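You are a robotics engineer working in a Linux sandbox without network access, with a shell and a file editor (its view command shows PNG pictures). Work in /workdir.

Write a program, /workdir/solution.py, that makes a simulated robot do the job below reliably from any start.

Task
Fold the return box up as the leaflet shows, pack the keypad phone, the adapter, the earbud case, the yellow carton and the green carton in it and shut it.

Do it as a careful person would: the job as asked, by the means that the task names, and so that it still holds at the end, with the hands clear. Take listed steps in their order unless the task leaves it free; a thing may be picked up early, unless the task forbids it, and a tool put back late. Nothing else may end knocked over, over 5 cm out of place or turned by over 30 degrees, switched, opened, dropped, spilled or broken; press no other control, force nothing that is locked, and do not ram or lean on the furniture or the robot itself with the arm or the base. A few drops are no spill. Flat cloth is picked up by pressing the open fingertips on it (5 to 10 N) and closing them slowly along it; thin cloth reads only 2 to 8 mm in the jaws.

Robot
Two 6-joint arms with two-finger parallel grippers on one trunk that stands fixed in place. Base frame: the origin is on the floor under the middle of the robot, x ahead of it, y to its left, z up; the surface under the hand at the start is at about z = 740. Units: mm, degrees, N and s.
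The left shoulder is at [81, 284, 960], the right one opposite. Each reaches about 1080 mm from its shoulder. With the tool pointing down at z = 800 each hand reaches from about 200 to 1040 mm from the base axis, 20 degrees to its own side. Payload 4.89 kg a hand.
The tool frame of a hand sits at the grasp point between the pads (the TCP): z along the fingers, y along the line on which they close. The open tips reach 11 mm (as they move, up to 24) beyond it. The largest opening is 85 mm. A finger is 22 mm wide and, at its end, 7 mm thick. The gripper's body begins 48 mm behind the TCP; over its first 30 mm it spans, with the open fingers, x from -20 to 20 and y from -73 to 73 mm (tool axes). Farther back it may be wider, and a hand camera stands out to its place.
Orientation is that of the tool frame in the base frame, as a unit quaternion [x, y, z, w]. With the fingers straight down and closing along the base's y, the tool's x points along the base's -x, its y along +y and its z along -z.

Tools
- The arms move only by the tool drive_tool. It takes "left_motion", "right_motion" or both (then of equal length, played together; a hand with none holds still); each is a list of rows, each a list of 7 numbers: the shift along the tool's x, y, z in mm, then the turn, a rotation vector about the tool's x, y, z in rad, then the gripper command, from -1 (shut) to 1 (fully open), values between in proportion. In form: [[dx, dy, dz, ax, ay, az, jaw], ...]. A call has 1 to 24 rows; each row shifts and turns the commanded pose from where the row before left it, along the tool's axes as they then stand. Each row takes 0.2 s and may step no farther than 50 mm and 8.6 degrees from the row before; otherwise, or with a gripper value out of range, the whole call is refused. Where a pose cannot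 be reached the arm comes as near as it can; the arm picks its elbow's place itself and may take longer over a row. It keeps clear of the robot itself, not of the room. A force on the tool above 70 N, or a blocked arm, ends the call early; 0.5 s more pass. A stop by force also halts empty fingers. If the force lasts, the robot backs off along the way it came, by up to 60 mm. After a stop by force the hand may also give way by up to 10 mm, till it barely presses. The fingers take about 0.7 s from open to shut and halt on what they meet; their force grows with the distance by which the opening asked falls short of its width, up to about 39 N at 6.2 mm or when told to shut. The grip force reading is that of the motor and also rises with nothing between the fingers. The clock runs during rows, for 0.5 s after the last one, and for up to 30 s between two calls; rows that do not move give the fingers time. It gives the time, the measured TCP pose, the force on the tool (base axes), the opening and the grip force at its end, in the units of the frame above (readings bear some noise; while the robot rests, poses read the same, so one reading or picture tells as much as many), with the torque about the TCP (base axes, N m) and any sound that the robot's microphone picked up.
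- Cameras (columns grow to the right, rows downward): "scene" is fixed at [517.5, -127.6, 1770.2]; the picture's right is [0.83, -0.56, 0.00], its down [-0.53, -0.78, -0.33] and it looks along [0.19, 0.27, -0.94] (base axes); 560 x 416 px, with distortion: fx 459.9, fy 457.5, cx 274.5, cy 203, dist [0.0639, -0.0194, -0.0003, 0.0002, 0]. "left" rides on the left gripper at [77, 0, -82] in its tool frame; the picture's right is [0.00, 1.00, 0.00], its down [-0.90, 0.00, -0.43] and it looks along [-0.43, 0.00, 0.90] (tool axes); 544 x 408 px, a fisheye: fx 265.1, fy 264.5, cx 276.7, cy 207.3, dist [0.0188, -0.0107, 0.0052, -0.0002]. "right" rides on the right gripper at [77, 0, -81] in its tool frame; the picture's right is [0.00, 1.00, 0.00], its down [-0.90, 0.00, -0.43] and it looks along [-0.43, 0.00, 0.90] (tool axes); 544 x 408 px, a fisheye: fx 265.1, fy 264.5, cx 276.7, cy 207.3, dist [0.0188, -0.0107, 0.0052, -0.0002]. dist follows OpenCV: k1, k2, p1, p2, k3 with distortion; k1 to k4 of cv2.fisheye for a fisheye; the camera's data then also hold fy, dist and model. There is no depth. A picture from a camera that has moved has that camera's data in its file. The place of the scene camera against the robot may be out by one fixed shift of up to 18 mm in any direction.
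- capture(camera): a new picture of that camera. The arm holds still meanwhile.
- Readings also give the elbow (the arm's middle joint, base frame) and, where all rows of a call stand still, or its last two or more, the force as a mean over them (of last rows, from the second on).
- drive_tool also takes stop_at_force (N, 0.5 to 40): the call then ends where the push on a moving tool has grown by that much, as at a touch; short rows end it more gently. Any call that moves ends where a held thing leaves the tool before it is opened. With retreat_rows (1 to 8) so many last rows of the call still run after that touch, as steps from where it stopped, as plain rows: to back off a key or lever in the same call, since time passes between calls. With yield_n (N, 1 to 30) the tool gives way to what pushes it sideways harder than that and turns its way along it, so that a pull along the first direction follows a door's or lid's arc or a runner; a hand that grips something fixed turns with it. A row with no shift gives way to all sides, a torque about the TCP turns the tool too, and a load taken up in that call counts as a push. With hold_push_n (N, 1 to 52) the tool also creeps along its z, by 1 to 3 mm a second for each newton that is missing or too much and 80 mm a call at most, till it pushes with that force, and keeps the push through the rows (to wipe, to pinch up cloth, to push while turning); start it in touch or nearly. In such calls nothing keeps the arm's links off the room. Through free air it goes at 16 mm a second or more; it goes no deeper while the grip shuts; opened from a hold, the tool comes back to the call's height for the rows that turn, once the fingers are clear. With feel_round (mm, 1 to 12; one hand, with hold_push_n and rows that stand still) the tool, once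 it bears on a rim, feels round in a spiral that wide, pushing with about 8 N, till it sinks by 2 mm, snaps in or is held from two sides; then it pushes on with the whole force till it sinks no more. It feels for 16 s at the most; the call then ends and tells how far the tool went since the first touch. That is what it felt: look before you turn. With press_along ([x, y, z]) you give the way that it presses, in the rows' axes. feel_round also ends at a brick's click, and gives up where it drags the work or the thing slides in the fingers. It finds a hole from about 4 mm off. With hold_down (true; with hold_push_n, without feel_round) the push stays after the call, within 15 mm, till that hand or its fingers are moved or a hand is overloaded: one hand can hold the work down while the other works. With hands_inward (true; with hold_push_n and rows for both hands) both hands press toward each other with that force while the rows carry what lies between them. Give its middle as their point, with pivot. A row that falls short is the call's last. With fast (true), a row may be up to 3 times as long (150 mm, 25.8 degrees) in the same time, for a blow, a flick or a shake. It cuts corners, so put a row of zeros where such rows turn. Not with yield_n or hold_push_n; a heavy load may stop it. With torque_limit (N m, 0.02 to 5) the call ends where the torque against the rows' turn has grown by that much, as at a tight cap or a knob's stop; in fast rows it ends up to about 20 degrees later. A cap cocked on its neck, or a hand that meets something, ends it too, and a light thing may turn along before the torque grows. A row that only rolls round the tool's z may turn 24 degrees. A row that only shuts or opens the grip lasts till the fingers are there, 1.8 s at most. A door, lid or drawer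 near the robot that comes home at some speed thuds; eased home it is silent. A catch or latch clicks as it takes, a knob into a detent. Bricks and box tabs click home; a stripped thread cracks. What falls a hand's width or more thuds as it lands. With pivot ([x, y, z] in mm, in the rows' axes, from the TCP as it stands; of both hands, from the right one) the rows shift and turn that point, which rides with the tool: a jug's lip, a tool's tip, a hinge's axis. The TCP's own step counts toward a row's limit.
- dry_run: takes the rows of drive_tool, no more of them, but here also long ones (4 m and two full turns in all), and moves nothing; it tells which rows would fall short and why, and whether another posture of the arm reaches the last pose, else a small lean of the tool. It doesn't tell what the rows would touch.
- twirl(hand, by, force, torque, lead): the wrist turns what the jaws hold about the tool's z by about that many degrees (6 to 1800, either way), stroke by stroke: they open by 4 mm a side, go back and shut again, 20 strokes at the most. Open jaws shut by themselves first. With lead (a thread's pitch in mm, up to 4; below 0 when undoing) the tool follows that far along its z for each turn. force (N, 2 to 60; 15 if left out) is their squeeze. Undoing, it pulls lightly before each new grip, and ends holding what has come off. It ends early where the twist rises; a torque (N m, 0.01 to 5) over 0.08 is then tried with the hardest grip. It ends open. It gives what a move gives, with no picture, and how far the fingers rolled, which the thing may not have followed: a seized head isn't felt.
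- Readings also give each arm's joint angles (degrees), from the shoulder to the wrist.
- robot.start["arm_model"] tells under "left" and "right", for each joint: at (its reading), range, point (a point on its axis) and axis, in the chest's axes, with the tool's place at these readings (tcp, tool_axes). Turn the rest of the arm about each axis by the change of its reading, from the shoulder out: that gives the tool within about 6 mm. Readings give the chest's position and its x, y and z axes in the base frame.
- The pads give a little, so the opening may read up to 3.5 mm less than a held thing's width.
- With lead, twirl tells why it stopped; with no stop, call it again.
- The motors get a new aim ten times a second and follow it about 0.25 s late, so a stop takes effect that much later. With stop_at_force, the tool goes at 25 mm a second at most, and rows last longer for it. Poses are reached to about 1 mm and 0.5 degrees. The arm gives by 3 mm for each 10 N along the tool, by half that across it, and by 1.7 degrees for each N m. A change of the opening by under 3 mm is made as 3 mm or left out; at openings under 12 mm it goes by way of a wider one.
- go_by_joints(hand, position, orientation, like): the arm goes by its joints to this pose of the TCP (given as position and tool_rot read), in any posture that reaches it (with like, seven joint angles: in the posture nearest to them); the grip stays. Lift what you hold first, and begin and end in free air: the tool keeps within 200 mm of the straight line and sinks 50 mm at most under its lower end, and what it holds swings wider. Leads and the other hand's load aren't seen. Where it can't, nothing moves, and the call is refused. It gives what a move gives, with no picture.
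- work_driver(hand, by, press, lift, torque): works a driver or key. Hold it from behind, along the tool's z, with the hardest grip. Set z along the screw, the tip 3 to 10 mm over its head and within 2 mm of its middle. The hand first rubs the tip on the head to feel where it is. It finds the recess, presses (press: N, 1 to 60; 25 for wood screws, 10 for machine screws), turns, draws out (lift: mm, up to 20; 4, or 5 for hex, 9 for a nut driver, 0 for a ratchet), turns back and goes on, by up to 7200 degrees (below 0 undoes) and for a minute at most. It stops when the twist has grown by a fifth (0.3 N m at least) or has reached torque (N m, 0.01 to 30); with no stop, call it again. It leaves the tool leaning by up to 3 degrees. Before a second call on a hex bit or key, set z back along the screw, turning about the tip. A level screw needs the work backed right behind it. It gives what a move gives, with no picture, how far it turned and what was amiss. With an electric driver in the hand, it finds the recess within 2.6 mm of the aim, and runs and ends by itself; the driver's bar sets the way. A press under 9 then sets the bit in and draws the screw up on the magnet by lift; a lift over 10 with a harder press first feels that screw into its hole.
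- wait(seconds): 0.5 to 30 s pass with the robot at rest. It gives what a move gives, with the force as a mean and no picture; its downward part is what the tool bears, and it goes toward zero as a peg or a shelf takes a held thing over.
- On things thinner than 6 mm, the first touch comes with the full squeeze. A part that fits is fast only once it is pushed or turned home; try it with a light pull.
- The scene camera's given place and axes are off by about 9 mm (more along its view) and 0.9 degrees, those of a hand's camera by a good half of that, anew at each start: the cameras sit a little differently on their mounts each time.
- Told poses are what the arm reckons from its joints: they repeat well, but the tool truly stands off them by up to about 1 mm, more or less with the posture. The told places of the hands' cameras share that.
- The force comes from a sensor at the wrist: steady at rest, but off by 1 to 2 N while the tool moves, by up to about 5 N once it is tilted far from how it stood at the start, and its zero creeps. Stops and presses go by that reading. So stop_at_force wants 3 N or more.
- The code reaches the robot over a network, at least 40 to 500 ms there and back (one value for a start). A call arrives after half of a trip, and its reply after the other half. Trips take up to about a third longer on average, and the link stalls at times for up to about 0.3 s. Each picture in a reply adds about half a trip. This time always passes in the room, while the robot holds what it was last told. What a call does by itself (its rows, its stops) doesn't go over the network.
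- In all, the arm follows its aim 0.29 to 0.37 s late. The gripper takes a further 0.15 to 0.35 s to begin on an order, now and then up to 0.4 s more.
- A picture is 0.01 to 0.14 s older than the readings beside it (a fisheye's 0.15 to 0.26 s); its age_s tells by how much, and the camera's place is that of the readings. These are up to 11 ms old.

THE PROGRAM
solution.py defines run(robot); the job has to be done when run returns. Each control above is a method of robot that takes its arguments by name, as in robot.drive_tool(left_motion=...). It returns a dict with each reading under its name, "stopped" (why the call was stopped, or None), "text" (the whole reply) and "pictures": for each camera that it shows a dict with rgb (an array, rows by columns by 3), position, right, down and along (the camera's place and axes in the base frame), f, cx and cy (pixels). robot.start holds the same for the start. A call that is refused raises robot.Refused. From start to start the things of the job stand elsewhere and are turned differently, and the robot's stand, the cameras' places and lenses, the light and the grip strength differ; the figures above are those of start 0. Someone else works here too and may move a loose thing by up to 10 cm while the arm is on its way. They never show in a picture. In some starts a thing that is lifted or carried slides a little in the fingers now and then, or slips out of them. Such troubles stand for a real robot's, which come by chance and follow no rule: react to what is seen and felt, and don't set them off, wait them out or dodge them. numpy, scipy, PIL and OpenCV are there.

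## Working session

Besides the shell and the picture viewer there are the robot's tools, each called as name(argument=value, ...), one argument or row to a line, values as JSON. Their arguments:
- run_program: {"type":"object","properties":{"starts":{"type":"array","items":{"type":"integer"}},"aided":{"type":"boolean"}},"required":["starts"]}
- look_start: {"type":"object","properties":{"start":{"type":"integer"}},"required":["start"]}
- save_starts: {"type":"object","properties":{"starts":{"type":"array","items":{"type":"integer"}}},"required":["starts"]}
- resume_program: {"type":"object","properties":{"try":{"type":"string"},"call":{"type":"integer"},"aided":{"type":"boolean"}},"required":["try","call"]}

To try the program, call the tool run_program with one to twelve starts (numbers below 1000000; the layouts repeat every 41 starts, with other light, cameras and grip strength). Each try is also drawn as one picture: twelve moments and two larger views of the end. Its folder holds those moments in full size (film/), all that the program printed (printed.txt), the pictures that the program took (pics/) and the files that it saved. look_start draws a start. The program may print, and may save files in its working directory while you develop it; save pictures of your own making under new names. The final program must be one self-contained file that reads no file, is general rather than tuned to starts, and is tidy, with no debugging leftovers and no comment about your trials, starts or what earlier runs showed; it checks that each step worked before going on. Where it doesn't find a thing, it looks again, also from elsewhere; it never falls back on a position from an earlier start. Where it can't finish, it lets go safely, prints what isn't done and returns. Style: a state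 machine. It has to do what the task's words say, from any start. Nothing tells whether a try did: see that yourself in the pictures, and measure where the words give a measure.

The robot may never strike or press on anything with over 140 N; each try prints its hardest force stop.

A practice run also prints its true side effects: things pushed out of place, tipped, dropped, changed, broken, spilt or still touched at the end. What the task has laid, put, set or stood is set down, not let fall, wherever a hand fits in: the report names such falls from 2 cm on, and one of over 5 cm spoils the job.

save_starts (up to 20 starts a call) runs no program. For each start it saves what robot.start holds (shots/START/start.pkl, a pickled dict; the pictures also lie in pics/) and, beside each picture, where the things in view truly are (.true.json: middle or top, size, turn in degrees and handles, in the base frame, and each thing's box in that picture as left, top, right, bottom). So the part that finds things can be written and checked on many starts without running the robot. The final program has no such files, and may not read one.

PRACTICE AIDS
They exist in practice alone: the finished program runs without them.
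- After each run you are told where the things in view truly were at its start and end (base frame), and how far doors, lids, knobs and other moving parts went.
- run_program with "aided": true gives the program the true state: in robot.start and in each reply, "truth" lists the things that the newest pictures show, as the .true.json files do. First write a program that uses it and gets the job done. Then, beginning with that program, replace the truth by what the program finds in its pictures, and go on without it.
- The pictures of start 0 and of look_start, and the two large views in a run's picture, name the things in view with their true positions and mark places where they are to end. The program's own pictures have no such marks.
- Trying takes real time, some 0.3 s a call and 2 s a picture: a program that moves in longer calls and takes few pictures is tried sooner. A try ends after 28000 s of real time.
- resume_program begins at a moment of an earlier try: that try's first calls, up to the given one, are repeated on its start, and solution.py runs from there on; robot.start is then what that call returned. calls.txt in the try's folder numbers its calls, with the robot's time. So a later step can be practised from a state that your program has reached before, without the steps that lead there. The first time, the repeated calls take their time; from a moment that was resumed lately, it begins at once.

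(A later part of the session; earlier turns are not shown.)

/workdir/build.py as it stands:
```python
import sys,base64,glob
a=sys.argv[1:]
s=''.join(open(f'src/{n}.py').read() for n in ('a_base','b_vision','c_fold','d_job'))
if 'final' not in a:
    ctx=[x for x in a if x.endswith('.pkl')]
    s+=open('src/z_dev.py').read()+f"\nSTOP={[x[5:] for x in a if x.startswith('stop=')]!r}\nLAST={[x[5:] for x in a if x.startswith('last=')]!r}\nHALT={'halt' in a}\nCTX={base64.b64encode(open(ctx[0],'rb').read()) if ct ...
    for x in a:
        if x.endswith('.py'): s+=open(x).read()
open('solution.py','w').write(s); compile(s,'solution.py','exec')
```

resume_program(
  try="081_start242",
  call=203,
  aided=true,
)

```text
start 242: the program ran to its end; ended at 760 s after 266 calls; force stops 2, the hardest at 79 N; side effects: none; picture: runs/091_start242/film.png
truly, at the start (base frame, mm): return box middle [619.0, -16.0, 741.0], turned -82.0 degrees; keypad phone middle [669.0, -247.0, 748.0], turned -68.0 degrees; return box inside top [620.0, -15.0, 743.0], turned -82.0 degrees; adapter middle [668.0, 267.0, 749.0], turned -11.0 degrees; earbud case middle [811.0, 307.0, 749.0], turned 78.0 degrees; yellow carton middle [802.0, -221.0, 749.0], turned 118.0 degrees; green carton middle [549.0, 191.0, 748.0], turned 15.0 degrees; return box right side middle [639.0, -156.0, 741.0], turned to 0.0 degrees (shut 90.0, open 0.0); return box right front ear middle [557.0, -168.0, 741.0], turned to 0.0 degrees (shut 90.0, open 0.0); return box right back ear middle [719.0, -144.0, 741.0], turned to 0.0 degrees (shut 90.0, open 0.0); return box left side middle [598.0, 125.0, 741.0], turned to 0.0 degrees (shut 90.0, open 0.0); return box left back ear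 middle [678.0, 136.0, 741.0], turned to 0.0 degrees (shut 90.0, open 0.0); return box front wall middle [538.0, -28.0, 741.0], turned to -0.0 degrees (shut 90.0, open 0.0); return box wall top middle [515.0, -31.0, 741.0], turned to -0.0 degrees (shut 90.0, open 0.0); return box right lid wing middle [796.0, -123.0, 741.0], turned to 0.0 degrees (shut 90.0, open 0.0); return box left front ear middle [516.0, 113.0, 741.0], turned to 0.0 degrees (shut 90.0, open 0.0)
truly, at the end (base frame, mm): return box middle [637.0, -6.0, 742.0], turned -95.0 degrees; keypad phone middle [675.0, -272.0, 748.0], turned -68.0 degrees; return box inside top [638.0, -6.0, 743.0], turned -95.0 degrees; adapter middle [668.0, 267.0, 749.0], turned -11.0 degrees; earbud case middle [811.0, 307.0, 749.0], turned 78.0 degrees; yellow carton middle [803.0, -269.0, 749.0], turned 117.0 degrees; green carton middle [558.0, 241.0, 748.0], turned 15.0 degrees; return box right side middle [627.0, -127.0, 762.0], turned to 90.6 degrees (shut 90.0, open 0.0); return box left side middle [647.0, 115.0, 762.0], turned to 90.6 degrees (shut 90.0, open 0.0); return box right front ear middle [571.0, -96.0, 762.0], turned to 86.7 degrees (shut 90.0, open 0.0); return box left front ear middle [586.0, 94.0, 762.0], turned to 86.7 degrees (shut 90.0, open 0.0); return box right back ear middle [687.0, -108.0, 762.0], turned to 87.2 degrees (shut 90.0, open 0.0); return box left back ear middle [703.0, 87.0, 762.0], turned to 86.5 degrees (shut 90.0, open 0.0); return box right lid wing middle [785.0, -150.0, 742.0], turned to 0.0 degrees (shut 90.0, open 0.0); return box inner wall middle [560.0, 1.0, 787.0], turned to 66.9 degrees (shut 90.0, open 0.0); return box wall top middle [545.0, 2.0, 772.0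], turned to 35.5 degrees (shut 90.0, open 0.0)
truly, parts that move: return box right side turns from 90 (shut) to 0 (open) degrees: 0 at the start, 0 to 92.3 on the way, 90.6 at the end; return box right front ear turns from 90 (shut) to 0 (open) degrees: 0 at the start, 0 to 104.7 on the way, 86.7 at the end; return box right back ear turns from 90 (shut) to 0 (open) degrees: 0 at the start, 0 to 87.5 on the way, 87.2 at the end; return box left side turns from 90 (shut) to 0 (open) degrees: 0 at the start, 0 to 92.3 on the way, 90.6 at the end; return box left back ear turns from 90 (shut) to 0 (open) degrees: 0 at the start, 0 to 86.7 on the way, 86.5 at the end; return box front wall turns from 90 (shut) to 0 (open) degrees: -0 at the start, -0 to 90.8 on the way, 41 at the end; return box wall top turns from 90 (shut) to 0 (open) degrees: -0 at the start, -0 to 69.4 on the way, 35.5 at the end; return box right lid wing turns from 90 (shut) to 0 (open) degrees: 0 at the start, 0 to 0 on the way, 0 at the end
Trouble in rolling the front wall in: the tabs didn't click home
Trouble in rolling the front wall in: the inner wall doesn't go down
Trouble in rolling the front wall in: the inner wall doesn't go down
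Trouble in rolling the front wall in: the arm was stopped: stopped in row 6 (left hand): the force on the tool passed its limit at 79 N (the readings are from after the stop); the commanded pose is now the measured one
Trouble in rolling the front wall in: the arm was stopped: stopped in row 6 (left hand): the force on the tool passed its limit at 78 N (the readings are from after the stop); the commanded pose is now the measured one
Not done: rolling the front wall in; folding up the back wall; folding the lid's flap; folding the lid's wings; setting the tray down; packing the things; shutting the lid
Not in the box: keypad phone, adapter, earbud case, yellow carton, green carton
```

```bash
cd /workdir && grep -vE "overviews|look (left|right)|withdraw" runs/091_start242/log.txt | cut -c1-165 | head -120
```

```text
=== front_wall after call 182 [0] box [624.4 -0.4 740.0 -89.6]

183 [345] front_wall  r[40.8 -51.8 48.7] F[-1.5 0.6 7.7] w24 g3  IW=80 WT=61
184 [347] front_wall  r[40.5 -48.4 29.4] F[-0.5 -1.2 4.1] w30 g5  FW=89 LFE=90 LS=87 RFE=90 RS=87 WT=69
185 [348] pinch_front_wall  r[40.8 -52.5 27.2] F[-0.6 -0.5 -0.3] w22 g5  IW=98 WT=65
186 [351] pinch_front_wall  r[41.3 -54.1 28.6] F[-1.4 0.9 1.4] w18 g3  IW=108 WT=59
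187 [352] pinch_front_wall  r[41.2 -56.5 28.4] F[-0.4 -1.6 0.3] w12 g4  IW=116
188 [354] pinch_front_wall  r[41.2 -57.8 27.8] F[-0.4 3.7 -0.5] w9 g38  IW=119
189 [357] leave_front_wall  r[42.5 -58.2 27.6] F[-0.7 0.6 -0.5] w70  FW=52 IW=67 LFE=85 RFE=85 WT=35
190 [359] leave_front_wall  r[41.5 -58.5 96.9] F[-0.5 0.1 -0.6] w70  
191 [361] seat_tabs  r[55.9 -53.4 94.1] F[-0.5 0.3 -0.1] w0  
192 [362] seat_tabs  r[55.1 -51.8 80.3] F[-0.7 0.5 1.0] w0  FW=48 IW=72
193 [364] seat_tabs  r[55.1 -51.8 70.8] F[-0.3 -0.2 0.6] w0 stopped in row FW=42 IW=83 LS=89 RS=89 WT=41
194 [365] seat_tabs  r[54.9 -50.7 68.1] F[0.6 0.3 9.2] w0  IW=85 LFE=87 LS=91 RFE=87 RS=91
195 [366] seat_tabs  r[55.0 -51.9 93.6] F[-0.8 -0.1 -0.5] w0  FW=44 IW=67 WT=36
196 [367] seat_tabs  r[75.0 -51.3 93.7] F[-0.6 -0.2 -0.3] w0  
197 [368] seat_tabs  r[74.7 -51.3 79.4] F[-0.7 -0.1 -0.4] w0  FW=42
198 [369] seat_tabs  r[75.3 -51.4 62.5] F[-0.3 1.7 2.6] w0  FW=30 IW=88 LFE=85 RFE=85 WT=41
199 [370] seat_tabs  r[75.2 -51.9 94.2] F[-0.5 0.2 -0.9] w0  FW=41 IW=67 WT=36
200 [371] seat_tabs  r[20.2 -52.0 93.8] F[0.0 0.4 -0.8] w0  
201 [372] seat_tabs  r[20.1 -52.2 79.6] F[-0.7 0.0 0.3] w0  
202 [374] seat_tabs  r[19.8 -52.2 62.5] F[-0.3 0.5 0.1] w0  FW=38 WT=34
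203 [375] seat_tabs  r[19.8 -51.7 93.7] F[-0.5 0.1 -0.9] w0  FW=40 IW=65 LS=89
!!! the tabs didn't click home
205 [377] lift  r[19.7 -52.0 114.0] F[-0.3 0.2 -0.3] w0  
208 [382] lift  l[-53.4 8.3 87.5] F[-0.8 -0.1 0.7] w0  
=== regroup after call 210 [386] box [624.4 -0.4 740.0 -89.6]
=== clear after call 219 [395] box [624.1 -0.8 740.0 -90.3]
    key[271  52   0]22 ada[-268   42    0]80 ear[-312  187    0]-18 yel[248 178   0]28 gre[-238  -67    0]-75
=== front_wall after call 219 [395] box [624.1 -0.8 740.0 -90.3]
220 [400] watch_box  r[79.8 10.7 203.3] F[-0.2 -0.5 -0.5] w0  
224 [405] hold_for  r[80.3 10.5 203.8] F[-0.2 -0.1 0.0] w0  
225 [408] bear_on  l[-55.0 10.6 115.5] F[-0.8 0.6 1.4] w0  
226 [410] bear_on  l[-52.9 10.3 48.5] F[-0.5 -0.2 1.2] w0  
227 [411] bear_on  l[-53.7 11.0 26.6] F[-1.1 -1.2 2.9] w0 stopped in row 
228 [414] hold_down  l[-53.9 11.0 25.2] F[-3.7 -10.5 41.3] w0  
229 [415] watch_box  r[80.4 10.1 202.8] F[-0.4 -0.1 -0.4] w0  
232 [420] catch_edge  r[134.7 -136.0 94.2] F[-0.7 0.5 -0.3] w0  
233 [421] catch_edge  r[135.0 -136.2 46.1] F[-0.3 0.2 -0.4] w0  
234 [423] feel_table  r[134.6 -136.7 19.6] F[-0.5 -0.2 -0.3] w0  
235 [424] catch_edge  r[130.1 -136.0 23.4] F[-0.6 -0.4 -1.0] w0  
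236 [426] catch_edge  r[122.7 -136.1 22.7] F[-0.2 -0.2 -0.5] w0  
237 [426] catch_edge  r[120.9 -136.2 23.5] F[-0.1 -0.4 -0.4] w0  
238 [427] catch_edge  r[118.9 -136.2 23.4] F[-0.2 -0.3 0.0] w0  
239 [428] catch_edge  r[116.9 -136.2 23.0] F[-0.3 -0.1 -0.8] w0  
240 [429] catch_edge  r[115.5 -136.4 23.1] F[-0.2 0.1 -0.4] w0  
241 [431] lift_front_wall  r[140.9 -136.4 93.5] F[-0.2 0.1 -1.0] w0  
242 [433] roll_front_wall  r[40.3 -176.6 92.3] F[0.8 0.8 -1.1] w14  
243 [434] roll_front_wall  r[40.4 -162.5 29.7] F[0.4 0.5 -1.2] w14  
244 [436] roll_front_wall  r[39.7 -68.2 65.6] F[0.0 -2.3 4.5] w42  FW=62 IW=73 LFE=88 RFE=88 WT=47
245 [438] roll_front_wall  r[40.0 -66.3 53.1] F[-0.2 -1.8 2.9] w50  IW=69 WT=42
246 [440] roll_front_wall  r[39.8 -68.4 51.6] F[-1.3 -1.1 3.7] w44  IW=73
247 [442] roll_front_wall  r[39.7 -70.1 51.2] F[-0.9 -1.3 2.5] w42  FW=60 WT=44
248 [443] roll_front_wall  r[39.8 -66.4 51.6] F[-0.1 -0.6 5.6] w38  IW=78 WT=46
249 [445] roll_front_wall  r[39.5 -62.4 55.1] F[0.4 -3.7 15.1] w34  IW=80 LFE=99 LS=91 RFE=98 RS=91 WT=44
250 [447] roll_front_wall  r[39.5 -55.7 57.8] F[1.1 -3.6 21.7] w30  FW=66 IW=84 LFE=104 RFE=104 WT=40
251 [448] roll_front_wall  r[39.6 -50.8 60.1] F[3.5 0.3 28.5] w30 g5  
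252 [450] leave_front_wall  r[39.7 -50.8 60.6] F[-0.1 -0.1 2.3] w71  FW=37 IW=78 LFE=87 RFE=87
253 [451] leave_front_wall  r[39.9 -51.2 129.8] F[-0.3 0.4 -1.0] w70  FW=41 IW=67 WT=36
!!! the inner wall doesn't go down
257 [459] lift  l[-51.8 11.3 87.4] F[-0.7 0.2 1.0] w0  
=== regroup after call 259 [462] box [624.9 -0.9 740.0 -90.3]
=== clear after call 268 [471] box [625.6 -1.0 740.0 -90.4]
    key[272  52   0]24 ada[-269   41    0]81 ear[-309  185    0]-13 yel[248 177   0]28 gre[-239  -68    0]-79
=== front_wall after call 268 [471] box [625.6 -1.0 740.0 -90.4]
269 [475] watch_box  r[79.6 11.2 202.3] F[-0.1 -0.0 -0.5] w0  
273 [482] hold_for  r[81.1 10.2 204.8] F[0.0 0.0 -0.1] w0  
274 [485] bear_on  l[-53.5 9.8 113.6] F[-0.9 -0.1 1.5] w0  
275 [486] bear_on  l[-53.7 9.8 48.2] F[-0.4 0.5 0.8] w0  
276 [488] bear_on  l[-53.4 10.3 26.7] F[-0.5 -0.7 2.7] w0 stopped in row 
277 [490] hold_down  l[-53.8 10.3 25.1] F[-4.3 -12.3 41.5] w0  
278 [492] watch_box  r[80.0 10.4 203.9] F[-0.3 -0.1 -0.2] w0  
281 [496] catch_edge  r[133.8 -136.5 93.2] F[-0.7 0.2 -0.2] w0  
282 [497] catch_edge  r[135.2 -136.7 46.3] F[-0.4 0.2 0.4] w0  
283 [499] feel_table  r[135.0 -136.8 20.2] F[-0.8 -0.2 0.2] w0  
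284 [500] catch_edge  r[129.9 -136.4 23.4] F[-0.3 -0.2 -0.7] w0  
285 [502] catch_edge  r[123.3 -136.8 23.6] F[-0.5 0.1 -0.2] w0  
286 [503] catch_edge  r[121.3 -136.4 23.7] F[0.0 0.0 0.1] w0  
287 [504] catch_edge  r[118.8 -136.3 23.1] F[0.5 0.0 0.1] w0  
288 [505] catch_edge  r[117.6 -136.2 23.1] F[-0.1 -0.1 -0.4] w0  
289 [506] catch_edge  r[115.5 -136.5 23.3] F[-0.1 -0.1 -0.7] w0  
290 [507] lift_front_wall  r[141.2 -137.1 93.7] F[-0.8 -0.0 -1.0] w0  
291 [509] roll_front_wall  r[40.8 -177.3 92.0] F[0.6 0.7 -1.3] w14  
292 [510] roll_front_wall  r[40.2 -162.1 29.7] F[0.2 0.3 -1.4] w14  
293 [512] roll_front_wall  r[39.3 -68.2 65.9] F[0.1 -2.8 4.6] w42  FW=58 IW=76 WT=48
294 [514] roll_front_wall  r[39.2 -65.9 53.2] F[-0.8 -2.8 2.9] w51  FW=56 IW=72 WT=44
295 [516] roll_front_wall  r[39.5 -69.2 52.1] F[-1.1 -1.2 4.3] w44  IW=74
296 [517] roll_front_wall  r[39.7 -70.1 51.1] F[1.2 -1.4 4.1] w42  FW=54
297 [518] roll_front_wall  r[39.7 -66.5 52.4] F[1.0 -3.2 6.9] w36  FW=58 IW=78 LFE=93 RFE=94 WT=46
298 [520] roll_front_wall  r[39.6 -62.2 54.9] F[-0.1 -3.2 12.8] w36  FW=61 LFE=104 RFE=105
299 [522] roll_front_wall  r[39.6 -54.9 58.9] F[0.1 -1.1 3.4] w31 stopped in row 2 (right hand): the held thing left the tool; the commanded pose is now the measured
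300 [523] roll_front_wall  r[39.6 -51.7 58.5] F[2.5 0.4 28.6] w30 g5  IW=89 LFE=91 RFE=102 WT=36
301 [524] leave_front_wall  r[39.6 -52.2 58.0] F[-0.2 -0.2 2.1] w71  FW=38 IW=78 LFE=87 RFE=87 WT=39
302 [526] leave_front_wall  r[39.9 -52.4 127.5] F[-0.4 0.4 -1.2] w70  FW=41 IW=67 WT=36
!!! the inner wall doesn't go down
306 [533] lift  l[-53.7 10.4 86.7] F[-1.1 0.3 0.7] w0  
=== regroup after call 308 [537] box [626.3 -1.3 740.0 -90.4]
=== clear after call 317 [545] box [627.2 -1.6 740.0 -90.6]
    key[271  51   0]23 ada[-268   38    0]80 ear[-310  183    0]-20 yel[247 176   0]28 gre[-239  -71    0]-75
=== front_wall after call 317 [545] box [627.2 -1.6 740.0 -90.6]
318 [550] watch_box  r[80.3 10.7 203.0] F[0.3 -0.2 -0.1] w0  
322 [556] hold_for  r[80.3 11.5 204.2] F[-0.4 -0.0 -0.2] w0  
323 [559] bear_on  l[-54.1 10.3 113.2] F[-0.9 -0.4 0.4] w0  
324 [560] bear_on  l[-53.0 10.0 49.9] F[-2.1 -0.2 0.2] w0  
325 [562] bear_on  l[-53.3 10.4 26.8] F[-1.2 0.2 1.5] w0 stopped in row 
326 [564] hold_down  l[-53.6 10.9 25.0] F[-3.3 -10.3 39.2] w0  
327 [566] watch_box  r[80.7 10.5 204.3] F[-0.9 0.2 -0.3] w0  
330 [570] catch_edge  r[134.9 -136.2 93.2] F[-0.5 0.4 -0.2] w0  
331 [571] catch_edge  r[134.6 -135.9 46.0] F[-0.4 0.1 0.1] w0  
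332 [573] feel_table  r[135.2 -136.3 19.4] F[-0.6 0.4 0.0] w0  
333 [574] catch_edge  r[130.0 -136.1 23.2] F[-0.5 0.2 -0.3] w0  
334 [576] catch_edge  r[123.2 -136.3 23.2] F[-0.7 0.1 -0.5] w0  
335 [578] catch_edge  r[122.1 -136.2 23.6] F[-0.6 -0.4 -0.8] w0  
336 [579] catch_edge  r[119.8 -136.0 24.0] F[0.1 -0.2 0.0] w0  
337 [580] catch_edge  r[117.7 -136.2 23.6] F[0.2 -0.2 -0.4] w0  
338 [582] catch_edge  r[114.9 -136.2 23.6] F[-0.2 -0.2 -0.3] w0  
339 [583] lift_front_wall  r[141.3 -136.7 93.6] F[-0.7 -0.1 -0.7] w0  
340 [585] roll_front_wall  r[40.6 -176.7 91.3] F[0.9 0.8 -0.9] w14  
341 [586] roll_front_wall  r[39.8 -162.2 29.8] F[0.6 -0.1 -1.0] w14  
342 [588] roll_front_wall  r[39.9 -68.7 66.0] F[1.3 -2.8 4.3] w42  FW=57 IW=76 WT=48
```

```bash
cd /workdir && python build.py halt stop=back_wall
```

```text
(no output)
```

run_program(
  starts=[242,224,0,1,2,3,4,5],
  aided=true,
)

```text
start 242: the program ran to its end; ended at 374 s after 214 calls; force stops 0; side effects: return box is still touched; picture: runs/092_start242/film.png
truly, at the start (base frame, mm): return box middle [619.0, -16.0, 741.0], turned -82.0 degrees; keypad phone middle [669.0, -247.0, 748.0], turned -68.0 degrees; return box inside top [620.0, -15.0, 743.0], turned -82.0 degrees; adapter middle [668.0, 267.0, 749.0], turned -11.0 degrees; earbud case middle [811.0, 307.0, 749.0], turned 78.0 degrees; yellow carton middle [802.0, -221.0, 749.0], turned 118.0 degrees; green carton middle [549.0, 191.0, 748.0], turned 15.0 degrees; return box right side middle [639.0, -156.0, 741.0], turned to 0.0 degrees (shut 90.0, open 0.0); return box right front ear middle [557.0, -168.0, 741.0], turned to 0.0 degrees (shut 90.0, open 0.0); return box right back ear middle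 [719.0, -144.0, 741.0], turned to 0.0 degrees (shut 90.0, open 0.0); return box left side middle [598.0, 125.0, 741.0], turned to 0.0 degrees (shut 90.0, open 0.0); return box left back ear middle [678.0, 136.0, 741.0], turned to 0.0 degrees (shut 90.0, open 0.0); return box front wall middle [538.0, -28.0, 741.0], turned to -0.0 degrees (shut 90.0, open 0.0); return box wall top middle [515.0, -31.0, 741.0], turned to -0.0 degrees (shut 90.0, open 0.0); return box right lid wing middle [796.0, -123.0, 741.0], turned to 0.0 degrees (shut 90.0, open 0.0); return box left front ear middle [516.0, 113.0, 741.0], turned to 0.0 degrees (shut 90.0, open 0.0)
truly, at the end (base frame, mm): return box middle [626.0, -1.0, 741.0], turned -90.0 degrees; keypad phone middle [676.0, -273.0, 748.0], turned -68.0 degrees; return box inside top [627.0, -1.0, 743.0], turned -90.0 degrees; adapter middle [668.0, 267.0, 749.0], turned -11.0 degrees; earbud case middle [811.0, 307.0, 749.0], turned 78.0 degrees; yellow carton middle [803.0, -249.0, 749.0], turned 117.0 degrees; green carton middle [561.0, 240.0, 748.0], turned 15.0 degrees; return box left back ear middle [684.0, 97.0, 761.0], turned to 87.0 degrees (shut 90.0, open 0.0); return box left side middle [626.0, 121.0, 762.0], turned to 91.1 degrees (shut 90.0, open 0.0); return box left front ear middle [568.0, 95.0, 761.0], turned to 89.5 degrees (shut 90.0, open 0.0); return box inner wall middle [572.0, 0.0, 763.0], turned to 96.5 degrees (shut 90.0, open 0.0); return box wall top middle [568.0, 0.0, 783.0], turned to 82.4 degrees (shut 90.0, open 0.0); return box front wall middle [565.0, 0.0, 762.0], turned to 89.3 degrees (shut 90.0, open 0.0); return box back wall middle [707.0, -1.0, 741.0], turned to 0.2 degrees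 (shut 90.0, open 0.0); return box right back ear middle [684.0, -98.0, 761.0], turned to 87.6 degrees (shut 90.0, open 0.0); return box lid middle [783.0, -1.0, 742.0], turned to -0.2 degrees (shut 90.0, open 0.0)
truly, parts that move: return box right side turns from 90 (shut) to 0 (open) degrees: 0 at the start, 0 to 160.9 on the way, 91.1 at the end; return box right front ear turns from 90 (shut) to 0 (open) degrees: 0 at the start, -78.9 to 159.3 on the way, 89.5 at the end; return box right back ear turns from 90 (shut) to 0 (open) degrees: 0 at the start, -78.9 to 158.5 on the way, 87.6 at the end; return box left side turns from 90 (shut) to 0 (open) degrees: 0 at the start, 0 to 161 on the way, 91.1 at the end; return box left back ear turns from 90 (shut) to 0 (open) degrees: 0 at the start, -78.9 to 157.9 on the way, 87 at the end; return box front wall turns from 90 (shut) to 0 (open) degrees: -0 at the start, -0 to 92 on the way, 89.3 at the end; return box wall top turns from 90 (shut) to 0 (open) degrees: -0 at the start, -0 to 98.8 on the way, 82.4 at the end; return box right lid wing turns from 90 (shut) to 0 (open) degrees: 0 at the start, 0 to 0 on the way, 0 at the end
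The box is folded, packed and shut.

start 224: the program ran to its end; ended at 415 s after 223 calls; force stops 0; side effects: none; picture: runs/092_start224/film.png
truly, at the start (base frame, mm): return box middle [783.0, -90.0, 741.0], turned -88.0 degrees; keypad phone middle [716.0, -331.0, 748.0], turned -85.0 degrees; return box inside top [784.0, -90.0, 743.0], turned -88.0 degrees; adapter middle [1046.0, 118.0, 749.0], turned -92.0 degrees; earbud case middle [854.0, 160.0, 749.0], turned -159.0 degrees; yellow carton middle [843.0, -455.0, 749.0], turned -117.0 degrees; green carton middle [683.0, 147.0, 748.0], turned -122.0 degrees; return box left front ear middle [694.0, 49.0, 741.0], turned to 0.0 degrees (shut 90.0, open 0.0); return box left side middle [777.0, 52.0, 741.0], turned to 0.0 degrees (shut 90.0, open 0.0); return box inner wall middle [654.0, -95.0, 741.0], turned to -0.0 degrees (shut 90.0, open 0.0); return box wall top middle [678.0, -94.0, 741.0], turned to -0.0 degrees (shut 90.0, open 0.0); return box front wall middle [701.0, -93.0, 741.0], turned to -0.0 degrees (shut 90.0, open 0.0); return box right front ear middle [705.0, -235.0, 741.0], turned to 0.0 degrees (shut 90.0, open 0.0); return box right side middle [788.0, -232.0, 741.0], turned to 0.0 degrees (shut 90.0, open 0.0); return box left back ear middle [858.0, 55.0, 741.0], turned to 0.0 degrees (shut 90.0, open 0.0); return box right back ear middle [869.0, -229.0, 741.0], turned to 0.0 degrees (shut 90.0, open 0.0)
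truly, at the end (base frame, mm): return box middle [700.0, 2.0, 742.0], turned -89.0 degrees; keypad phone middle [716.0, -331.0, 748.0], turned -85.0 degrees; return box inside top [702.0, 2.0, 743.0], turned -89.0 degrees; adapter middle [914.0, 304.0, 749.0], turned -91.0 degrees; earbud case middle [857.0, 241.0, 749.0], turned -159.0 degrees; yellow carton middle [843.0, -455.0, 749.0], turned -117.0 degrees; green carton middle [680.0, 241.0, 748.0], turned -122.0 degrees; return box right side middle [703.0, -119.0, 762.0], turned to 91.1 degrees (shut 90.0, open 0.0); return box right back ear middle [760.0, -94.0, 761.0], turned to 87.8 degrees (shut 90.0, open 0.0); return box wall top middle [643.0, 1.0, 783.0], turned to 81.5 degrees (shut 90.0, open 0.0); return box right front ear middle [645.0, -94.0, 761.0], turned to 89.5 degrees (shut 90.0, open 0.0); return box inner wall middle [647.0, 1.0, 764.0], turned to 97.4 degrees (shut 90.0, open 0.0); return box front wall middle [640.0, 1.0, 762.0], turned to 89.3 degrees (shut 90.0, open 0.0); return box back wall middle [782.0, 4.0, 742.0], turned to -0.0 degrees (shut 90.0, open 0.0); return box right lid wing middle [863.0, -127.0, 742.0], turned to 0.0 degrees (shut 90.0, open 0.0); return box left back ear middle [757.0, 101.0, 761.0], turned to 87.1 degrees (shut 90.0, open 0.0)
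truly, parts that move: return box left front ear turns from 90 (shut) to 0 (open) degrees: 0 at the start, -78.9 to 156.5 on the way, 89.5 at the end; return box left side turns from 90 (shut) to 0 (open) degrees: 0 at the start, 0 to 161 on the way, 91.2 at the end; return box inner wall turns from 90 (shut) to 0 (open) degrees: -0 at the start, -0 to 108.9 on the way, 97.4 at the end; return box wall top turns from 90 (shut) to 0 (open) degrees: -0 at the start, -0.3 to 98.9 on the way, 81.5 at the end; return box front wall turns from 90 (shut) to 0 (open) degrees: -0 at the start, -0 to 91.7 on the way, 89.3 at the end; return box right front ear turns from 90 (shut) to 0 (open) degrees: 0 at the start, -78.9 to 156.9 on the way, 89.5 at the end; return box right side turns from 90 (shut) to 0 (open) degrees: 0 at the start, 0 to 160.9 on the way, 91.1 at the end; return box left back ear turns from 90 (shut) to 0 (open) degrees: 0 at the start, -78.9 to 157.6 on the way, 87.1 at the end
The box is folded, packed and shut.

start 0: the program ran to its end; ended at 397 s after 200 calls; force stops 0; side effects: return box is still touched; picture: runs/092_start0/film.png
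truly, at the start (base frame, mm): return box middle [745.0, 21.0, 741.0], turned -62.0 degrees; keypad phone middle [725.0, -237.0, 748.0], turned -172.0 degrees; return box inside top [747.0, 22.0, 743.0], turned -62.0 degrees; adapter middle [917.0, 323.0, 749.0], turned 62.0 degrees; earbud case middle [616.0, 369.0, 749.0], turned 32.0 degrees; yellow carton middle [919.0, -208.0, 749.0], turned -59.0 degrees; green carton middle [785.0, 379.0, 748.0], turned 162.0 degrees; return box right front ear middle [740.0, -143.0, 741.0], turned to 0.0 degrees (shut 90.0, open 0.0); return box inner wall middle [632.0, -40.0, 741.0], turned to -0.0 degrees (shut 90.0, open 0.0); return box wall top middle [653.0, -29.0, 741.0], turned to -0.0 degrees (shut 90.0, open 0.0); return box front wall middle [674.0, -18.0, 741.0], turned to -0.0 degrees (shut 90.0, open 0.0); return box right side middle [813.0, -104.0, 741.0], turned to 0.0 degrees (shut 90.0, open 0.0); return box left back ear middle [748.0, 184.0, 741.0], turned to 0.0 degrees (shut 90.0, open 0.0); return box left lid wing middle [823.0, 213.0, 741.0], turned to 0.0 degrees (shut 90.0, open 0.0); return box left side middle [677.0, 146.0, 741.0], turned to 0.0 degrees (shut 90.0, open 0.0); return box left front ear middle [605.0, 106.0, 741.0], turned to 0.0 degrees (shut 90.0, open 0.0)
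truly, at the end (base frame, mm): return box middle [653.0, 1.0, 741.0], turned -91.0 degrees; keypad phone middle [717.0, -262.0, 748.0], turned -172.0 degrees; return box inside top [654.0, 1.0, 743.0], turned -91.0 degrees; adapter middle [917.0, 323.0, 749.0], turned 62.0 degrees; earbud case middle [616.0, 369.0, 749.0], turned 32.0 degrees; yellow carton middle [894.0, -225.0, 749.0], turned -60.0 degrees; green carton middle [785.0, 379.0, 748.0], turned 162.0 degrees; return box left back ear middle [711.0, 99.0, 762.0], turned to 88.4 degrees (shut 90.0, open 0.0); return box left side middle [654.0, 123.0, 762.0], turned to 90.6 degrees (shut 90.0, open 0.0); return box left front ear middle [596.0, 98.0, 762.0], turned to 89.5 degrees (shut 90.0, open 0.0); return box inner wall middle [599.0, 2.0, 764.0], turned to 97.5 degrees (shut 90.0, open 0.0); return box wall top middle [595.0, 2.0, 783.0], turned to 81.4 degrees (shut 90.0, open 0.0); return box front wall middle [592.0, 2.0, 762.0], turned to 89.3 degrees (shut 90.0, open 0.0); return box back wall middle [734.0, 1.0, 741.0], turned to 0.2 degrees (shut 90.0, open 0.0); return box lid middle [810.0, 0.0, 742.0], turned to -0.2 degrees (shut 90.0, open 0.0); return box right back ear middle [711.0, -97.0, 762.0], turned to 85.9 degrees (shut 90.0, open 0.0)
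truly, parts that move: return box right front ear turns from 90 (shut) to 0 (open) degrees: 0 at the start, -78.9 to 156.3 on the way, 89.5 at the end; return box inner wall turns from 90 (shut) to 0 (open) degrees: -0 at the start, -0 to 108.3 on the way, 97.5 at the end; return box wall top turns from 90 (shut) to 0 (open) degrees: -0 at the start, -0 to 98.9 on the way, 81.4 at the end; return box front wall turns from 90 (shut) to 0 (open) degrees: -0 at the start, -0 to 91.7 on the way, 89.3 at the end; return box right side turns from 90 (shut) to 0 (open) degrees: 0 at the start, 0 to 161 on the way, 90.6 at the end; return box left back ear turns from 90 (shut) to 0 (open) degrees: 0 at the start, -78.9 to 159.5 on the way, 88.4 at the end; return box left lid wing turns from 90 (shut) to 0 (open) degrees: 0 at the start, 0 to 0.1 on the way, 0.1 at the end; return box left side turns from 90 (shut) to 0 (open) degrees: 0 at the start, 0 to 160.9 on the way, 90.6 at the end
The box is folded, packed and shut.

start 1: the program ran to its end; ended at 336 s after 188 calls; force stops 0; side effects: return box is still touched; picture: runs/092_start1/film.png
truly, at the start (base frame, mm): return box middle [659.0, 43.0, 741.0], turned -107.0 degrees; keypad phone middle [522.0, -156.0, 748.0], turned -74.0 degrees; return box inside top [660.0, 43.0, 743.0], turned -107.0 degrees; adapter middle [542.0, 260.0, 749.0], turned -68.0 degrees; earbud case middle [837.0, 329.0, 749.0], turned 68.0 degrees; yellow carton middle [620.0, -266.0, 749.0], turned 130.0 degrees; green carton middle [734.0, 341.0, 748.0], turned -135.0 degrees; return box left front ear middle [621.0, 203.0, 741.0], turned to 0.0 degrees (shut 90.0, open 0.0); return box right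 side middle [617.0, -93.0, 741.0], turned to 0.0 degrees (shut 90.0, open 0.0); return box right back ear middle [694.0, -116.0, 741.0], turned to 0.0 degrees (shut 90.0, open 0.0); return box right front ear middle [538.0, -68.0, 741.0], turned to 0.0 degrees (shut 90.0, open 0.0); return box left side middle [700.0, 179.0, 741.0], turned to 0.0 degrees (shut 90.0, open 0.0); return box inner wall middle [536.0, 81.0, 741.0], turned to -0.0 degrees (shut 90.0, open 0.0); return box right lid wing middle [773.0, -130.0, 741.0], turned to 0.0 degrees (shut 90.0, open 0.0); return box wall top middle [558.0, 74.0, 741.0], turned to -0.0 degrees (shut 90.0, open 0.0); return box front wall middle [581.0, 67.0, 741.0], turned to -0.0 degrees (shut 90.0, open 0.0)
truly, at the end (base frame, mm): return box middle [626.0, 0.0, 741.0], turned -90.0 degrees; keypad phone middle [528.0, -340.0, 748.0], turned -74.0 degrees; return box inside top [628.0, 0.0, 743.0], turned -90.0 degrees; adapter middle [542.0, 260.0, 749.0], turned -68.0 degrees; earbud case middle [837.0, 329.0, 749.0], turned 68.0 degrees; yellow carton middle [620.0, -266.0, 749.0], turned 130.0 degrees; green carton middle [734.0, 341.0, 748.0], turned -135.0 degrees; return box left back ear middle [685.0, 98.0, 761.0], turned to 88.3 degrees (shut 90.0, open 0.0); return box left side middle [627.0, 121.0, 762.0], turned to 91.4 degrees (shut 90.0, open 0.0); return box left front ear middle [569.0, 96.0, 761.0], turned to 89.5 degrees (shut 90.0, open 0.0); return box inner wall middle [572.0, 1.0, 763.0], turned to 96.5 degrees (shut 90.0, open 0.0); return box wall top middle [568.0, 1.0, 783.0], turned to 82.4 degrees (shut 90.0, open 0.0); return box front wall middle [565.0, 1.0, 762.0], turned to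 89.3 degrees (shut 90.0, open 0.0); return box back wall middle [707.0, 0.0, 741.0], turned to 0.2 degrees (shut 90.0, open 0.0); return box lid middle [783.0, -1.0, 742.0], turned to -0.2 degrees (shut 90.0, open 0.0); return box right back ear middle [684.0, -98.0, 761.0], turned to 86.1 degrees (shut 90.0, open 0.0)
truly, parts that move: return box left front ear turns from 90 (shut) to 0 (open) degrees: 0 at the start, -78.9 to 159.3 on the way, 89.5 at the end; return box right side turns from 90 (shut) to 0 (open) degrees: 0 at the start, 0 to 160.9 on the way, 91.1 at the end; return box right back ear turns from 90 (shut) to 0 (open) degrees: 0 at the start, -78.9 to 155.9 on the way, 86.1 at the end; return box right front ear turns from 90 (shut) to 0 (open) degrees: 0 at the start, -78.9 to 155.7 on the way, 89.5 at the end; return box left side turns from 90 (shut) to 0 (open) degrees: 0 at the start, 0 to 160.8 on the way, 91.4 at the end; return box inner wall turns from 90 (shut) to 0 (open) degrees: -0 at the start, -0 to 109.3 on the way, 96.5 at the end; return box right lid wing turns from 90 (shut) to 0 (open) degrees: 0 at the start, 0 to 0 on the way, 0 at the end; return box wall top turns from 90 (shut) to 0 (open) degrees: -0 at the start, -0 to 99 on the way, 82.4 at the end
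The box is folded, packed and shut.

start 2: the program ran to its end; ended at 393 s after 202 calls; force stops 0; side effects: return box is still touched; picture: runs/092_start2/film.png
truly, at the start (base frame, mm): return box middle [736.0, -80.0, 741.0], turned -20.0 degrees; keypad phone middle [739.0, -345.0, 748.0], turned 64.0 degrees; return box inside top [736.0, -78.0, 743.0], turned -20.0 degrees; adapter middle [868.0, 232.0, 749.0], turned -111.0 degrees; earbud case middle [793.0, 313.0, 749.0], turned -61.0 degrees; yellow carton middle [628.0, -329.0, 749.0], turned 40.0 degrees; green carton middle [598.0, 134.0, 748.0], turned 171.0 degrees; return box left lid wing middle [666.0, 115.0, 741.0], turned to 0.0 degrees (shut 90.0, open 0.0); return box inner wall middle [692.0, -201.0, 741.0], turned to -0.0 degrees (shut 90.0, open 0.0); return box wall top middle [700.0, -179.0, 741.0], turned to -0.0 degrees (shut 90.0, open 0.0); return box left front ear middle [574.0, -110.0, 741.0], turned to 0.0 degrees (shut 90.0, open 0.0); return box front wall middle [708.0, -156.0, 741.0], turned to -0.0 degrees (shut 90.0, open 0.0); return box left back ear middle [630.0, 44.0, 741.0], turned to 0.0 degrees (shut 90.0, open 0.0); return box left side middle [602.0, -32.0, 741.0], turned to 0.0 degrees (shut 90.0, open 0.0); return box lid flap middle [813.0, 136.0, 741.0], turned to 0.0 degrees (shut 90.0, open 0.0); return box right front ear middle [841.0, -206.0, 741.0], turned to 0.0 degrees (shut 90.0, open 0.0)
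truly, at the end (base frame, mm): return box middle [641.0, 0.0, 741.0], turned -90.0 degrees; keypad phone middle [739.0, -345.0, 748.0], turned 64.0 degrees; return box inside top [642.0, 0.0, 743.0], turned -90.0 degrees; adapter middle [868.0, 232.0, 749.0], turned -111.0 degrees; earbud case middle [793.0, 313.0, 749.0], turned -61.0 degrees; yellow carton middle [628.0, -329.0, 749.0], turned 40.0 degrees; green carton middle [607.0, 252.0, 748.0], turned 171.0 degrees; return box left back ear middle [699.0, 98.0, 761.0], turned to 86.9 degrees (shut 90.0, open 0.0); return box left side middle [641.0, 121.0, 762.0], turned to 91.0 degrees (shut 90.0, open 0.0); return box left front ear middle [583.0, 96.0, 761.0], turned to 89.5 degrees (shut 90.0, open 0.0); return box inner wall middle [587.0, 0.0, 763.0], turned to 95.6 degrees (shut 90.0, open 0.0); return box wall top middle [583.0, 0.0, 783.0], turned to 83.4 degrees (shut 90.0, open 0.0); return box front wall middle [580.0, 0.0, 762.0], turned to 89.3 degrees (shut 90.0, open 0.0); return box back wall middle [722.0, 0.0, 741.0], turned to 0.2 degrees (shut 90.0, open 0.0); return box lid middle [798.0, 0.0, 742.0], turned to -0.2 degrees (shut 90.0, open 0.0); return box right back ear middle [699.0, -98.0, 761.0], turned to 87.1 degrees (shut 90.0, open 0.0)
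truly, parts that move: return box left lid wing turns from 90 (shut) to 0 (open) degrees: 0 at the start, 0 to 0 on the way, 0 at the end; return box inner wall turns from 90 (shut) to 0 (open) degrees: -0 at the start, -0 to 108.7 on the way, 95.6 at the end; return box wall top turns from 90 (shut) to 0 (open) degrees: -0 at the start, -0.2 to 98.9 on the way, 83.4 at the end; return box left front ear turns from 90 (shut) to 0 (open) degrees: 0 at the start, -78.9 to 158.9 on the way, 89.5 at the end; return box front wall turns from 90 (shut) to 0 (open) degrees: -0 at the start, -0.1 to 92.1 on the way, 89.3 at the end; return box left back ear turns from 90 (shut) to 0 (open) degrees: 0 at the start, -78.9 to 157.2 on the way, 86.9 at the end; return box left side turns from 90 (shut) to 0 (open) degrees: 0 at the start, 0 to 160.9 on the way, 91 at the end; return box lid flap turns from 90 (shut) to 0 (open) degrees: 0 at the start, 0 to 0 on the way, -0 at the end
The box is folded, packed and shut.

start 3: the program ran to its end; ended at 465 s after 228 calls; force stops 0; side effects: return box is still touched; picture: runs/092_start3/film.png
truly, at the start (base frame, mm): return box middle [774.0, -126.0, 741.0], turned -104.0 degrees; keypad phone middle [771.0, -413.0, 748.0], turned -79.0 degrees; return box inside top [776.0, -126.0, 743.0], turned -104.0 degrees; adapter middle [882.0, 188.0, 749.0], turned -85.0 degrees; earbud case middle [889.0, 78.0, 749.0], turned -6.0 degrees; yellow carton middle [830.0, -327.0, 749.0], turned 122.0 degrees; green carton middle [675.0, 118.0, 748.0], turned 93.0 degrees; return box right front ear middle [660.0, -244.0, 741.0], turned to 0.0 degrees (shut 90.0, open 0.0); return box right side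 middle [740.0, -264.0, 741.0], turned to 0.0 degrees (shut 90.0, open 0.0); return box left front ear middle [728.0, 32.0, 741.0], turned to 0.0 degrees (shut 90.0, open 0.0); return box right back ear middle [819.0, -283.0, 741.0], turned to 0.0 degrees (shut 90.0, open 0.0); return box left side middle [808.0, 12.0, 741.0], turned to 0.0 degrees (shut 90.0, open 0.0); return box front wall middle [695.0, -106.0, 741.0], turned to -0.0 degrees (shut 90.0, open 0.0); return box wall top middle [672.0, -100.0, 741.0], turned to -0.0 degrees (shut 90.0, open 0.0); return box inner wall middle [650.0, -95.0, 741.0], turned to -0.0 degrees (shut 90.0, open 0.0); return box right lid wing middle [898.0, -292.0, 741.0], turned to 0.0 degrees (shut 90.0, open 0.0)
truly, at the end (base frame, mm): return box middle [702.0, 1.0, 741.0], turned -91.0 degrees; keypad phone middle [771.0, -413.0, 748.0], turned -79.0 degrees; return box inside top [703.0, 1.0, 743.0], turned -91.0 degrees; adapter middle [884.0, 235.0, 749.0], turned -85.0 degrees; earbud case middle [800.0, 239.0, 749.0], turned -6.0 degrees; yellow carton middle [887.0, -413.0, 749.0], turned 122.0 degrees; green carton middle [677.0, 238.0, 748.0], turned 93.0 degrees; return box left back ear middle [761.0, 98.0, 761.0], turned to 87.9 degrees (shut 90.0, open 0.0); return box left side middle [703.0, 122.0, 762.0], turned to 91.2 degrees (shut 90.0, open 0.0); return box left front ear middle [645.0, 97.0, 761.0], turned to 89.5 degrees (shut 90.0, open 0.0); return box inner wall middle [648.0, 1.0, 763.0], turned to 96.9 degrees (shut 90.0, open 0.0); return box wall top middle [644.0, 1.0, 783.0], turned to 82.0 degrees (shut 90.0, open 0.0); return box front wall middle [641.0, 1.0, 762.0], turned to 89.3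 degrees (shut 90.0, open 0.0); return box back wall middle [783.0, 0.0, 741.0], turned to 0.2 degrees (shut 90.0, open 0.0); return box lid middle [859.0, -1.0, 742.0], turned to -0.2 degrees (shut 90.0, open 0.0); return box right back ear middle [758.0, -98.0, 761.0], turned to 88.3 degrees (shut 90.0, open 0.0)
truly, parts that move: return box right front ear turns from 90 (shut) to 0 (open) degrees: 0 at the start, -78.9 to 158 on the way, 89.5 at the end; return box right side turns from 90 (shut) to 0 (open) degrees: 0 at the start, 0 to 160.9 on the way, 91.2 at the end; return box left front ear turns from 90 (shut) to 0 (open) degrees: 0 at the start, -78.9 to 159.5 on the way, 89.5 at the end; return box right back ear turns from 90 (shut) to 0 (open) degrees: 0 at the start, -78.9 to 158.8 on the way, 88.3 at the end; return box left side turns from 90 (shut) to 0 (open) degrees: 0 at the start, 0 to 160.8 on the way, 91.2 at the end; return box front wall turns from 90 (shut) to 0 (open) degrees: -0 at the start, -0 to 92.1 on the way, 89.3 at the end; return box wall top turns from 90 (shut) to 0 (open) degrees: -0 at the start, -0.7 to 99.1 on the way, 82 at the end; return box inner wall turns from 90 (shut) to 0 (open) degrees: -0 at the start, -0.1 to 108.6 on the way, 96.9 at the end
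The box is folded, packed and shut.

start 4: the program ran to its end; ended at 391 s after 212 calls; force stops 0; side effects: return box is still touched; picture: runs/092_start4/film.png
truly, at the start (base frame, mm): return box middle [764.0, -95.0, 741.0], turned -85.0 degrees; keypad phone middle [660.0, -375.0, 748.0], turned 151.0 degrees; return box inside top [766.0, -95.0, 743.0], turned -85.0 degrees; adapter middle [695.0, 120.0, 749.0], turned 75.0 degrees; earbud case middle [812.0, 150.0, 749.0], turned -17.0 degrees; yellow carton middle [755.0, -335.0, 749.0], turned -6.0 degrees; green carton middle [632.0, 240.0, 748.0], turned 63.0 degrees; return box right front ear middle [694.0, -244.0, 741.0], turned to 0.0 degrees (shut 90.0, open 0.0); return box inner wall middle [636.0, -107.0, 741.0], turned to -0.0 degrees (shut 90.0, open 0.0); return box left front ear middle [669.0, 39.0, 741.0], turned to 0.0 degrees (shut 90.0, open 0.0); return box wall top middle [660.0, -105.0, 741.0], turned to -0.0 degrees (shut 90.0, open 0.0); return box front wall middle [683.0, -102.0, 741.0], turned to -0.0 degrees (shut 90.0, open 0.0); return box right side middle [777.0, -237.0, 741.0], turned to 0.0 degrees (shut 90.0, open 0.0); return box left side middle [752.0, 46.0, 741.0], turned to 0.0 degrees (shut 90.0, open 0.0); return box right back ear middle [857.0, -230.0, 741.0], turned to 0.0 degrees (shut 90.0, open 0.0); return box left back ear middle [832.0, 53.0, 741.0], turned to 0.0 degrees (shut 90.0, open 0.0)
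truly, at the end (base frame, mm): return box middle [654.0, 0.0, 741.0], turned -90.0 degrees; keypad phone middle [660.0, -375.0, 748.0], turned 151.0 degrees; return box inside top [655.0, 0.0, 743.0], turned -90.0 degrees; adapter middle [720.0, 237.0, 749.0], turned 74.0 degrees; earbud case middle [812.0, 241.0, 749.0], turned -18.0 degrees; yellow carton middle [768.0, -345.0, 749.0], turned -6.0 degrees; green carton middle [632.0, 240.0, 748.0], turned 63.0 degrees; return box left back ear middle [712.0, 98.0, 761.0], turned to 87.0 degrees (shut 90.0, open 0.0); return box left side middle [654.0, 121.0, 762.0], turned to 91.1 degrees (shut 90.0, open 0.0); return box left front ear middle [597.0, 96.0, 761.0], turned to 89.5 degrees (shut 90.0, open 0.0); return box inner wall middle [600.0, 0.0, 763.0], turned to 96.7 degrees (shut 90.0, open 0.0); return box wall top middle [596.0, 0.0, 783.0], turned to 82.2 degrees (shut 90.0, open 0.0); return box front wall middle [593.0, 0.0, 762.0], turned to 89.3 degrees (shut 90.0, open 0.0); return box back wall middle [735.0, 0.0, 741.0], turned to 0.2 degrees (shut 90.0, open 0.0); return box lid middle [811.0, 0.0, 742.0], turned to -0.2 degrees (shut 90.0, open 0.0); return box right back ear middle [712.0, -98.0, 761.0], turned to 87.7 degrees (shut 90.0, open 0.0)
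truly, parts that move: return box right front ear turns from 90 (shut) to 0 (open) degrees: 0 at the start, -78.9 to 157 on the way, 89.5 at the end; return box inner wall turns from 90 (shut) to 0 (open) degrees: -0 at the start, -0.3 to 109.1 on the way, 96.7 at the end; return box left front ear turns from 90 (shut) to 0 (open) degrees: 0 at the start, -78.9 to 156.8 on the way, 89.5 at the end; return box wall top turns from 90 (shut) to 0 (open) degrees: -0 at the start, -0.5 to 98.9 on the way, 82.2 at the end; return box front wall turns from 90 (shut) to 0 (open) degrees: -0 at the start, -0 to 91.8 on the way, 89.3 at the end; return box right side turns from 90 (shut) to 0 (open) degrees: 0 at the start, 0 to 161 on the way, 91.1 at the end; return box left side turns from 90 (shut) to 0 (open) degrees: 0 at the start, 0 to 161 on the way, 91.1 at the end; return box right back ear turns from 90 (shut) to 0 (open) degrees: 0 at the start, -78.9 to 158.3 on the way, 87.7 at the end
The box is folded, packed and shut.

start 5: the program ran to its end; ended at 438 s after 243 calls; force stops 0; side effects: return box is still touched; picture: runs/092_start5/film.png
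truly, at the start (base frame, mm): return box middle [723.0, -88.0, 741.0], turned 73.0 degrees; keypad phone middle [717.0, -400.0, 748.0], turned 104.0 degrees; return box inside top [722.0, -88.0, 743.0], turned 73.0 degrees; adapter middle [849.0, 154.0, 749.0], turned -2.0 degrees; earbud case middle [697.0, 159.0, 749.0], turned -93.0 degrees; yellow carton middle [919.0, -292.0, 749.0], turned 19.0 degrees; green carton middle [721.0, 300.0, 748.0], turned -57.0 degrees; return box left back ear middle [605.0, -200.0, 741.0], turned to 0.0 degrees (shut 90.0, open 0.0); return box left lid wing middle [532.0, -168.0, 741.0], turned to 0.0 degrees (shut 90.0, open 0.0); return box left side middle [681.0, -224.0, 741.0], turned to 0.0 degrees (shut 90.0, open 0.0); return box left front ear middle [761.0, -248.0, 741.0], turned to 0.0 degrees (shut 90.0, open 0.0); return box back wall middle [645.0, -64.0, 741.0], turned to -0.0 degrees (shut 90.0, open 0.0); return box lid middle [573.0, -42.0, 741.0], turned to -0.0 degrees (shut 90.0, open 0.0); return box lid flap middle [504.0, -21.0, 741.0], turned to -0.0 degrees (shut 90.0, open 0.0); return box right lid wing middle [609.0, 85.0, 741.0], turned to 0.0 degrees (shut 90.0, open 0.0); return box front wall middle [801.0, -112.0, 741.0], turned to -0.0 degrees (shut 90.0, open 0.0)
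truly, at the end (base frame, mm): return box middle [652.0, 0.0, 741.0], turned -90.0 degrees; keypad phone middle [717.0, -400.0, 748.0], turned 104.0 degrees; return box inside top [654.0, 0.0, 743.0], turned -90.0 degrees; adapter middle [891.0, 212.0, 749.0], turned -1.0 degrees; earbud case middle [617.0, 288.0, 749.0], turned -93.0 degrees; yellow carton middle [919.0, -292.0, 749.0], turned 19.0 degrees; green carton middle [721.0, 300.0, 748.0], turned -57.0 degrees; return box left back ear middle [711.0, 98.0, 761.0], turned to 86.7 degrees (shut 90.0, open 0.0); return box left side middle [653.0, 122.0, 762.0], turned to 90.9 degrees (shut 90.0, open 0.0); return box left front ear middle [595.0, 96.0, 761.0], turned to 89.5 degrees (shut 90.0, open 0.0); return box inner wall middle [598.0, 1.0, 763.0], turned to 97.2 degrees (shut 90.0, open 0.0); return box wall top middle [594.0, 1.0, 783.0], turned to 81.7 degrees (shut 90.0, open 0.0); return box front wall middle [591.0, 1.0, 762.0], turned to 89.3 degrees (shut 90.0, open 0.0); return box back wall middle [733.0, 0.0, 741.0], turned to 0.3 degrees (shut 90.0, open 0.0); return box lid middle [809.0, 0.0, 742.0], turned to -0.2 degrees (shut 90.0, open 0.0); return box right back ear middle [710.0, -98.0, 761.0], turned to 86.6 degrees (shut 90.0, open 0.0)
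truly, parts that move: return box left back ear turns from 90 (shut) to 0 (open) degrees: 0 at the start, -78.9 to 156.9 on the way, 86.7 at the end; return box left lid wing turns from 90 (shut) to 0 (open) degrees: 0 at the start, 0 to 0.1 on the way, 0.1 at the end; return box left side turns from 90 (shut) to 0 (open) degrees: 0 at the start, 0 to 160.9 on the way, 90.9 at the end; return box left front ear turns from 90 (shut) to 0 (open) degrees: 0 at the start, -78.9 to 158.8 on the way, 89.5 at the end; return box back wall turns from 90 (shut) to 0 (open) degrees: -0 at the start, -0.1 to 0.3 on the way, 0.3 at the end; return box lid turns from 90 (shut) to 0 (open) degrees: -0 at the start, -0.2 to 0.3 on the way, -0.2 at the end; return box lid flap turns from 90 (shut) to 0 (open) degrees: -0 at the start, -0 to -0 on the way, -0 at the end; return box right lid wing turns from 90 (shut) to 0 (open) degrees: 0 at the start, 0 to 0.1 on the way, 0.1 at the end
The box is folded, packed and shut.
```

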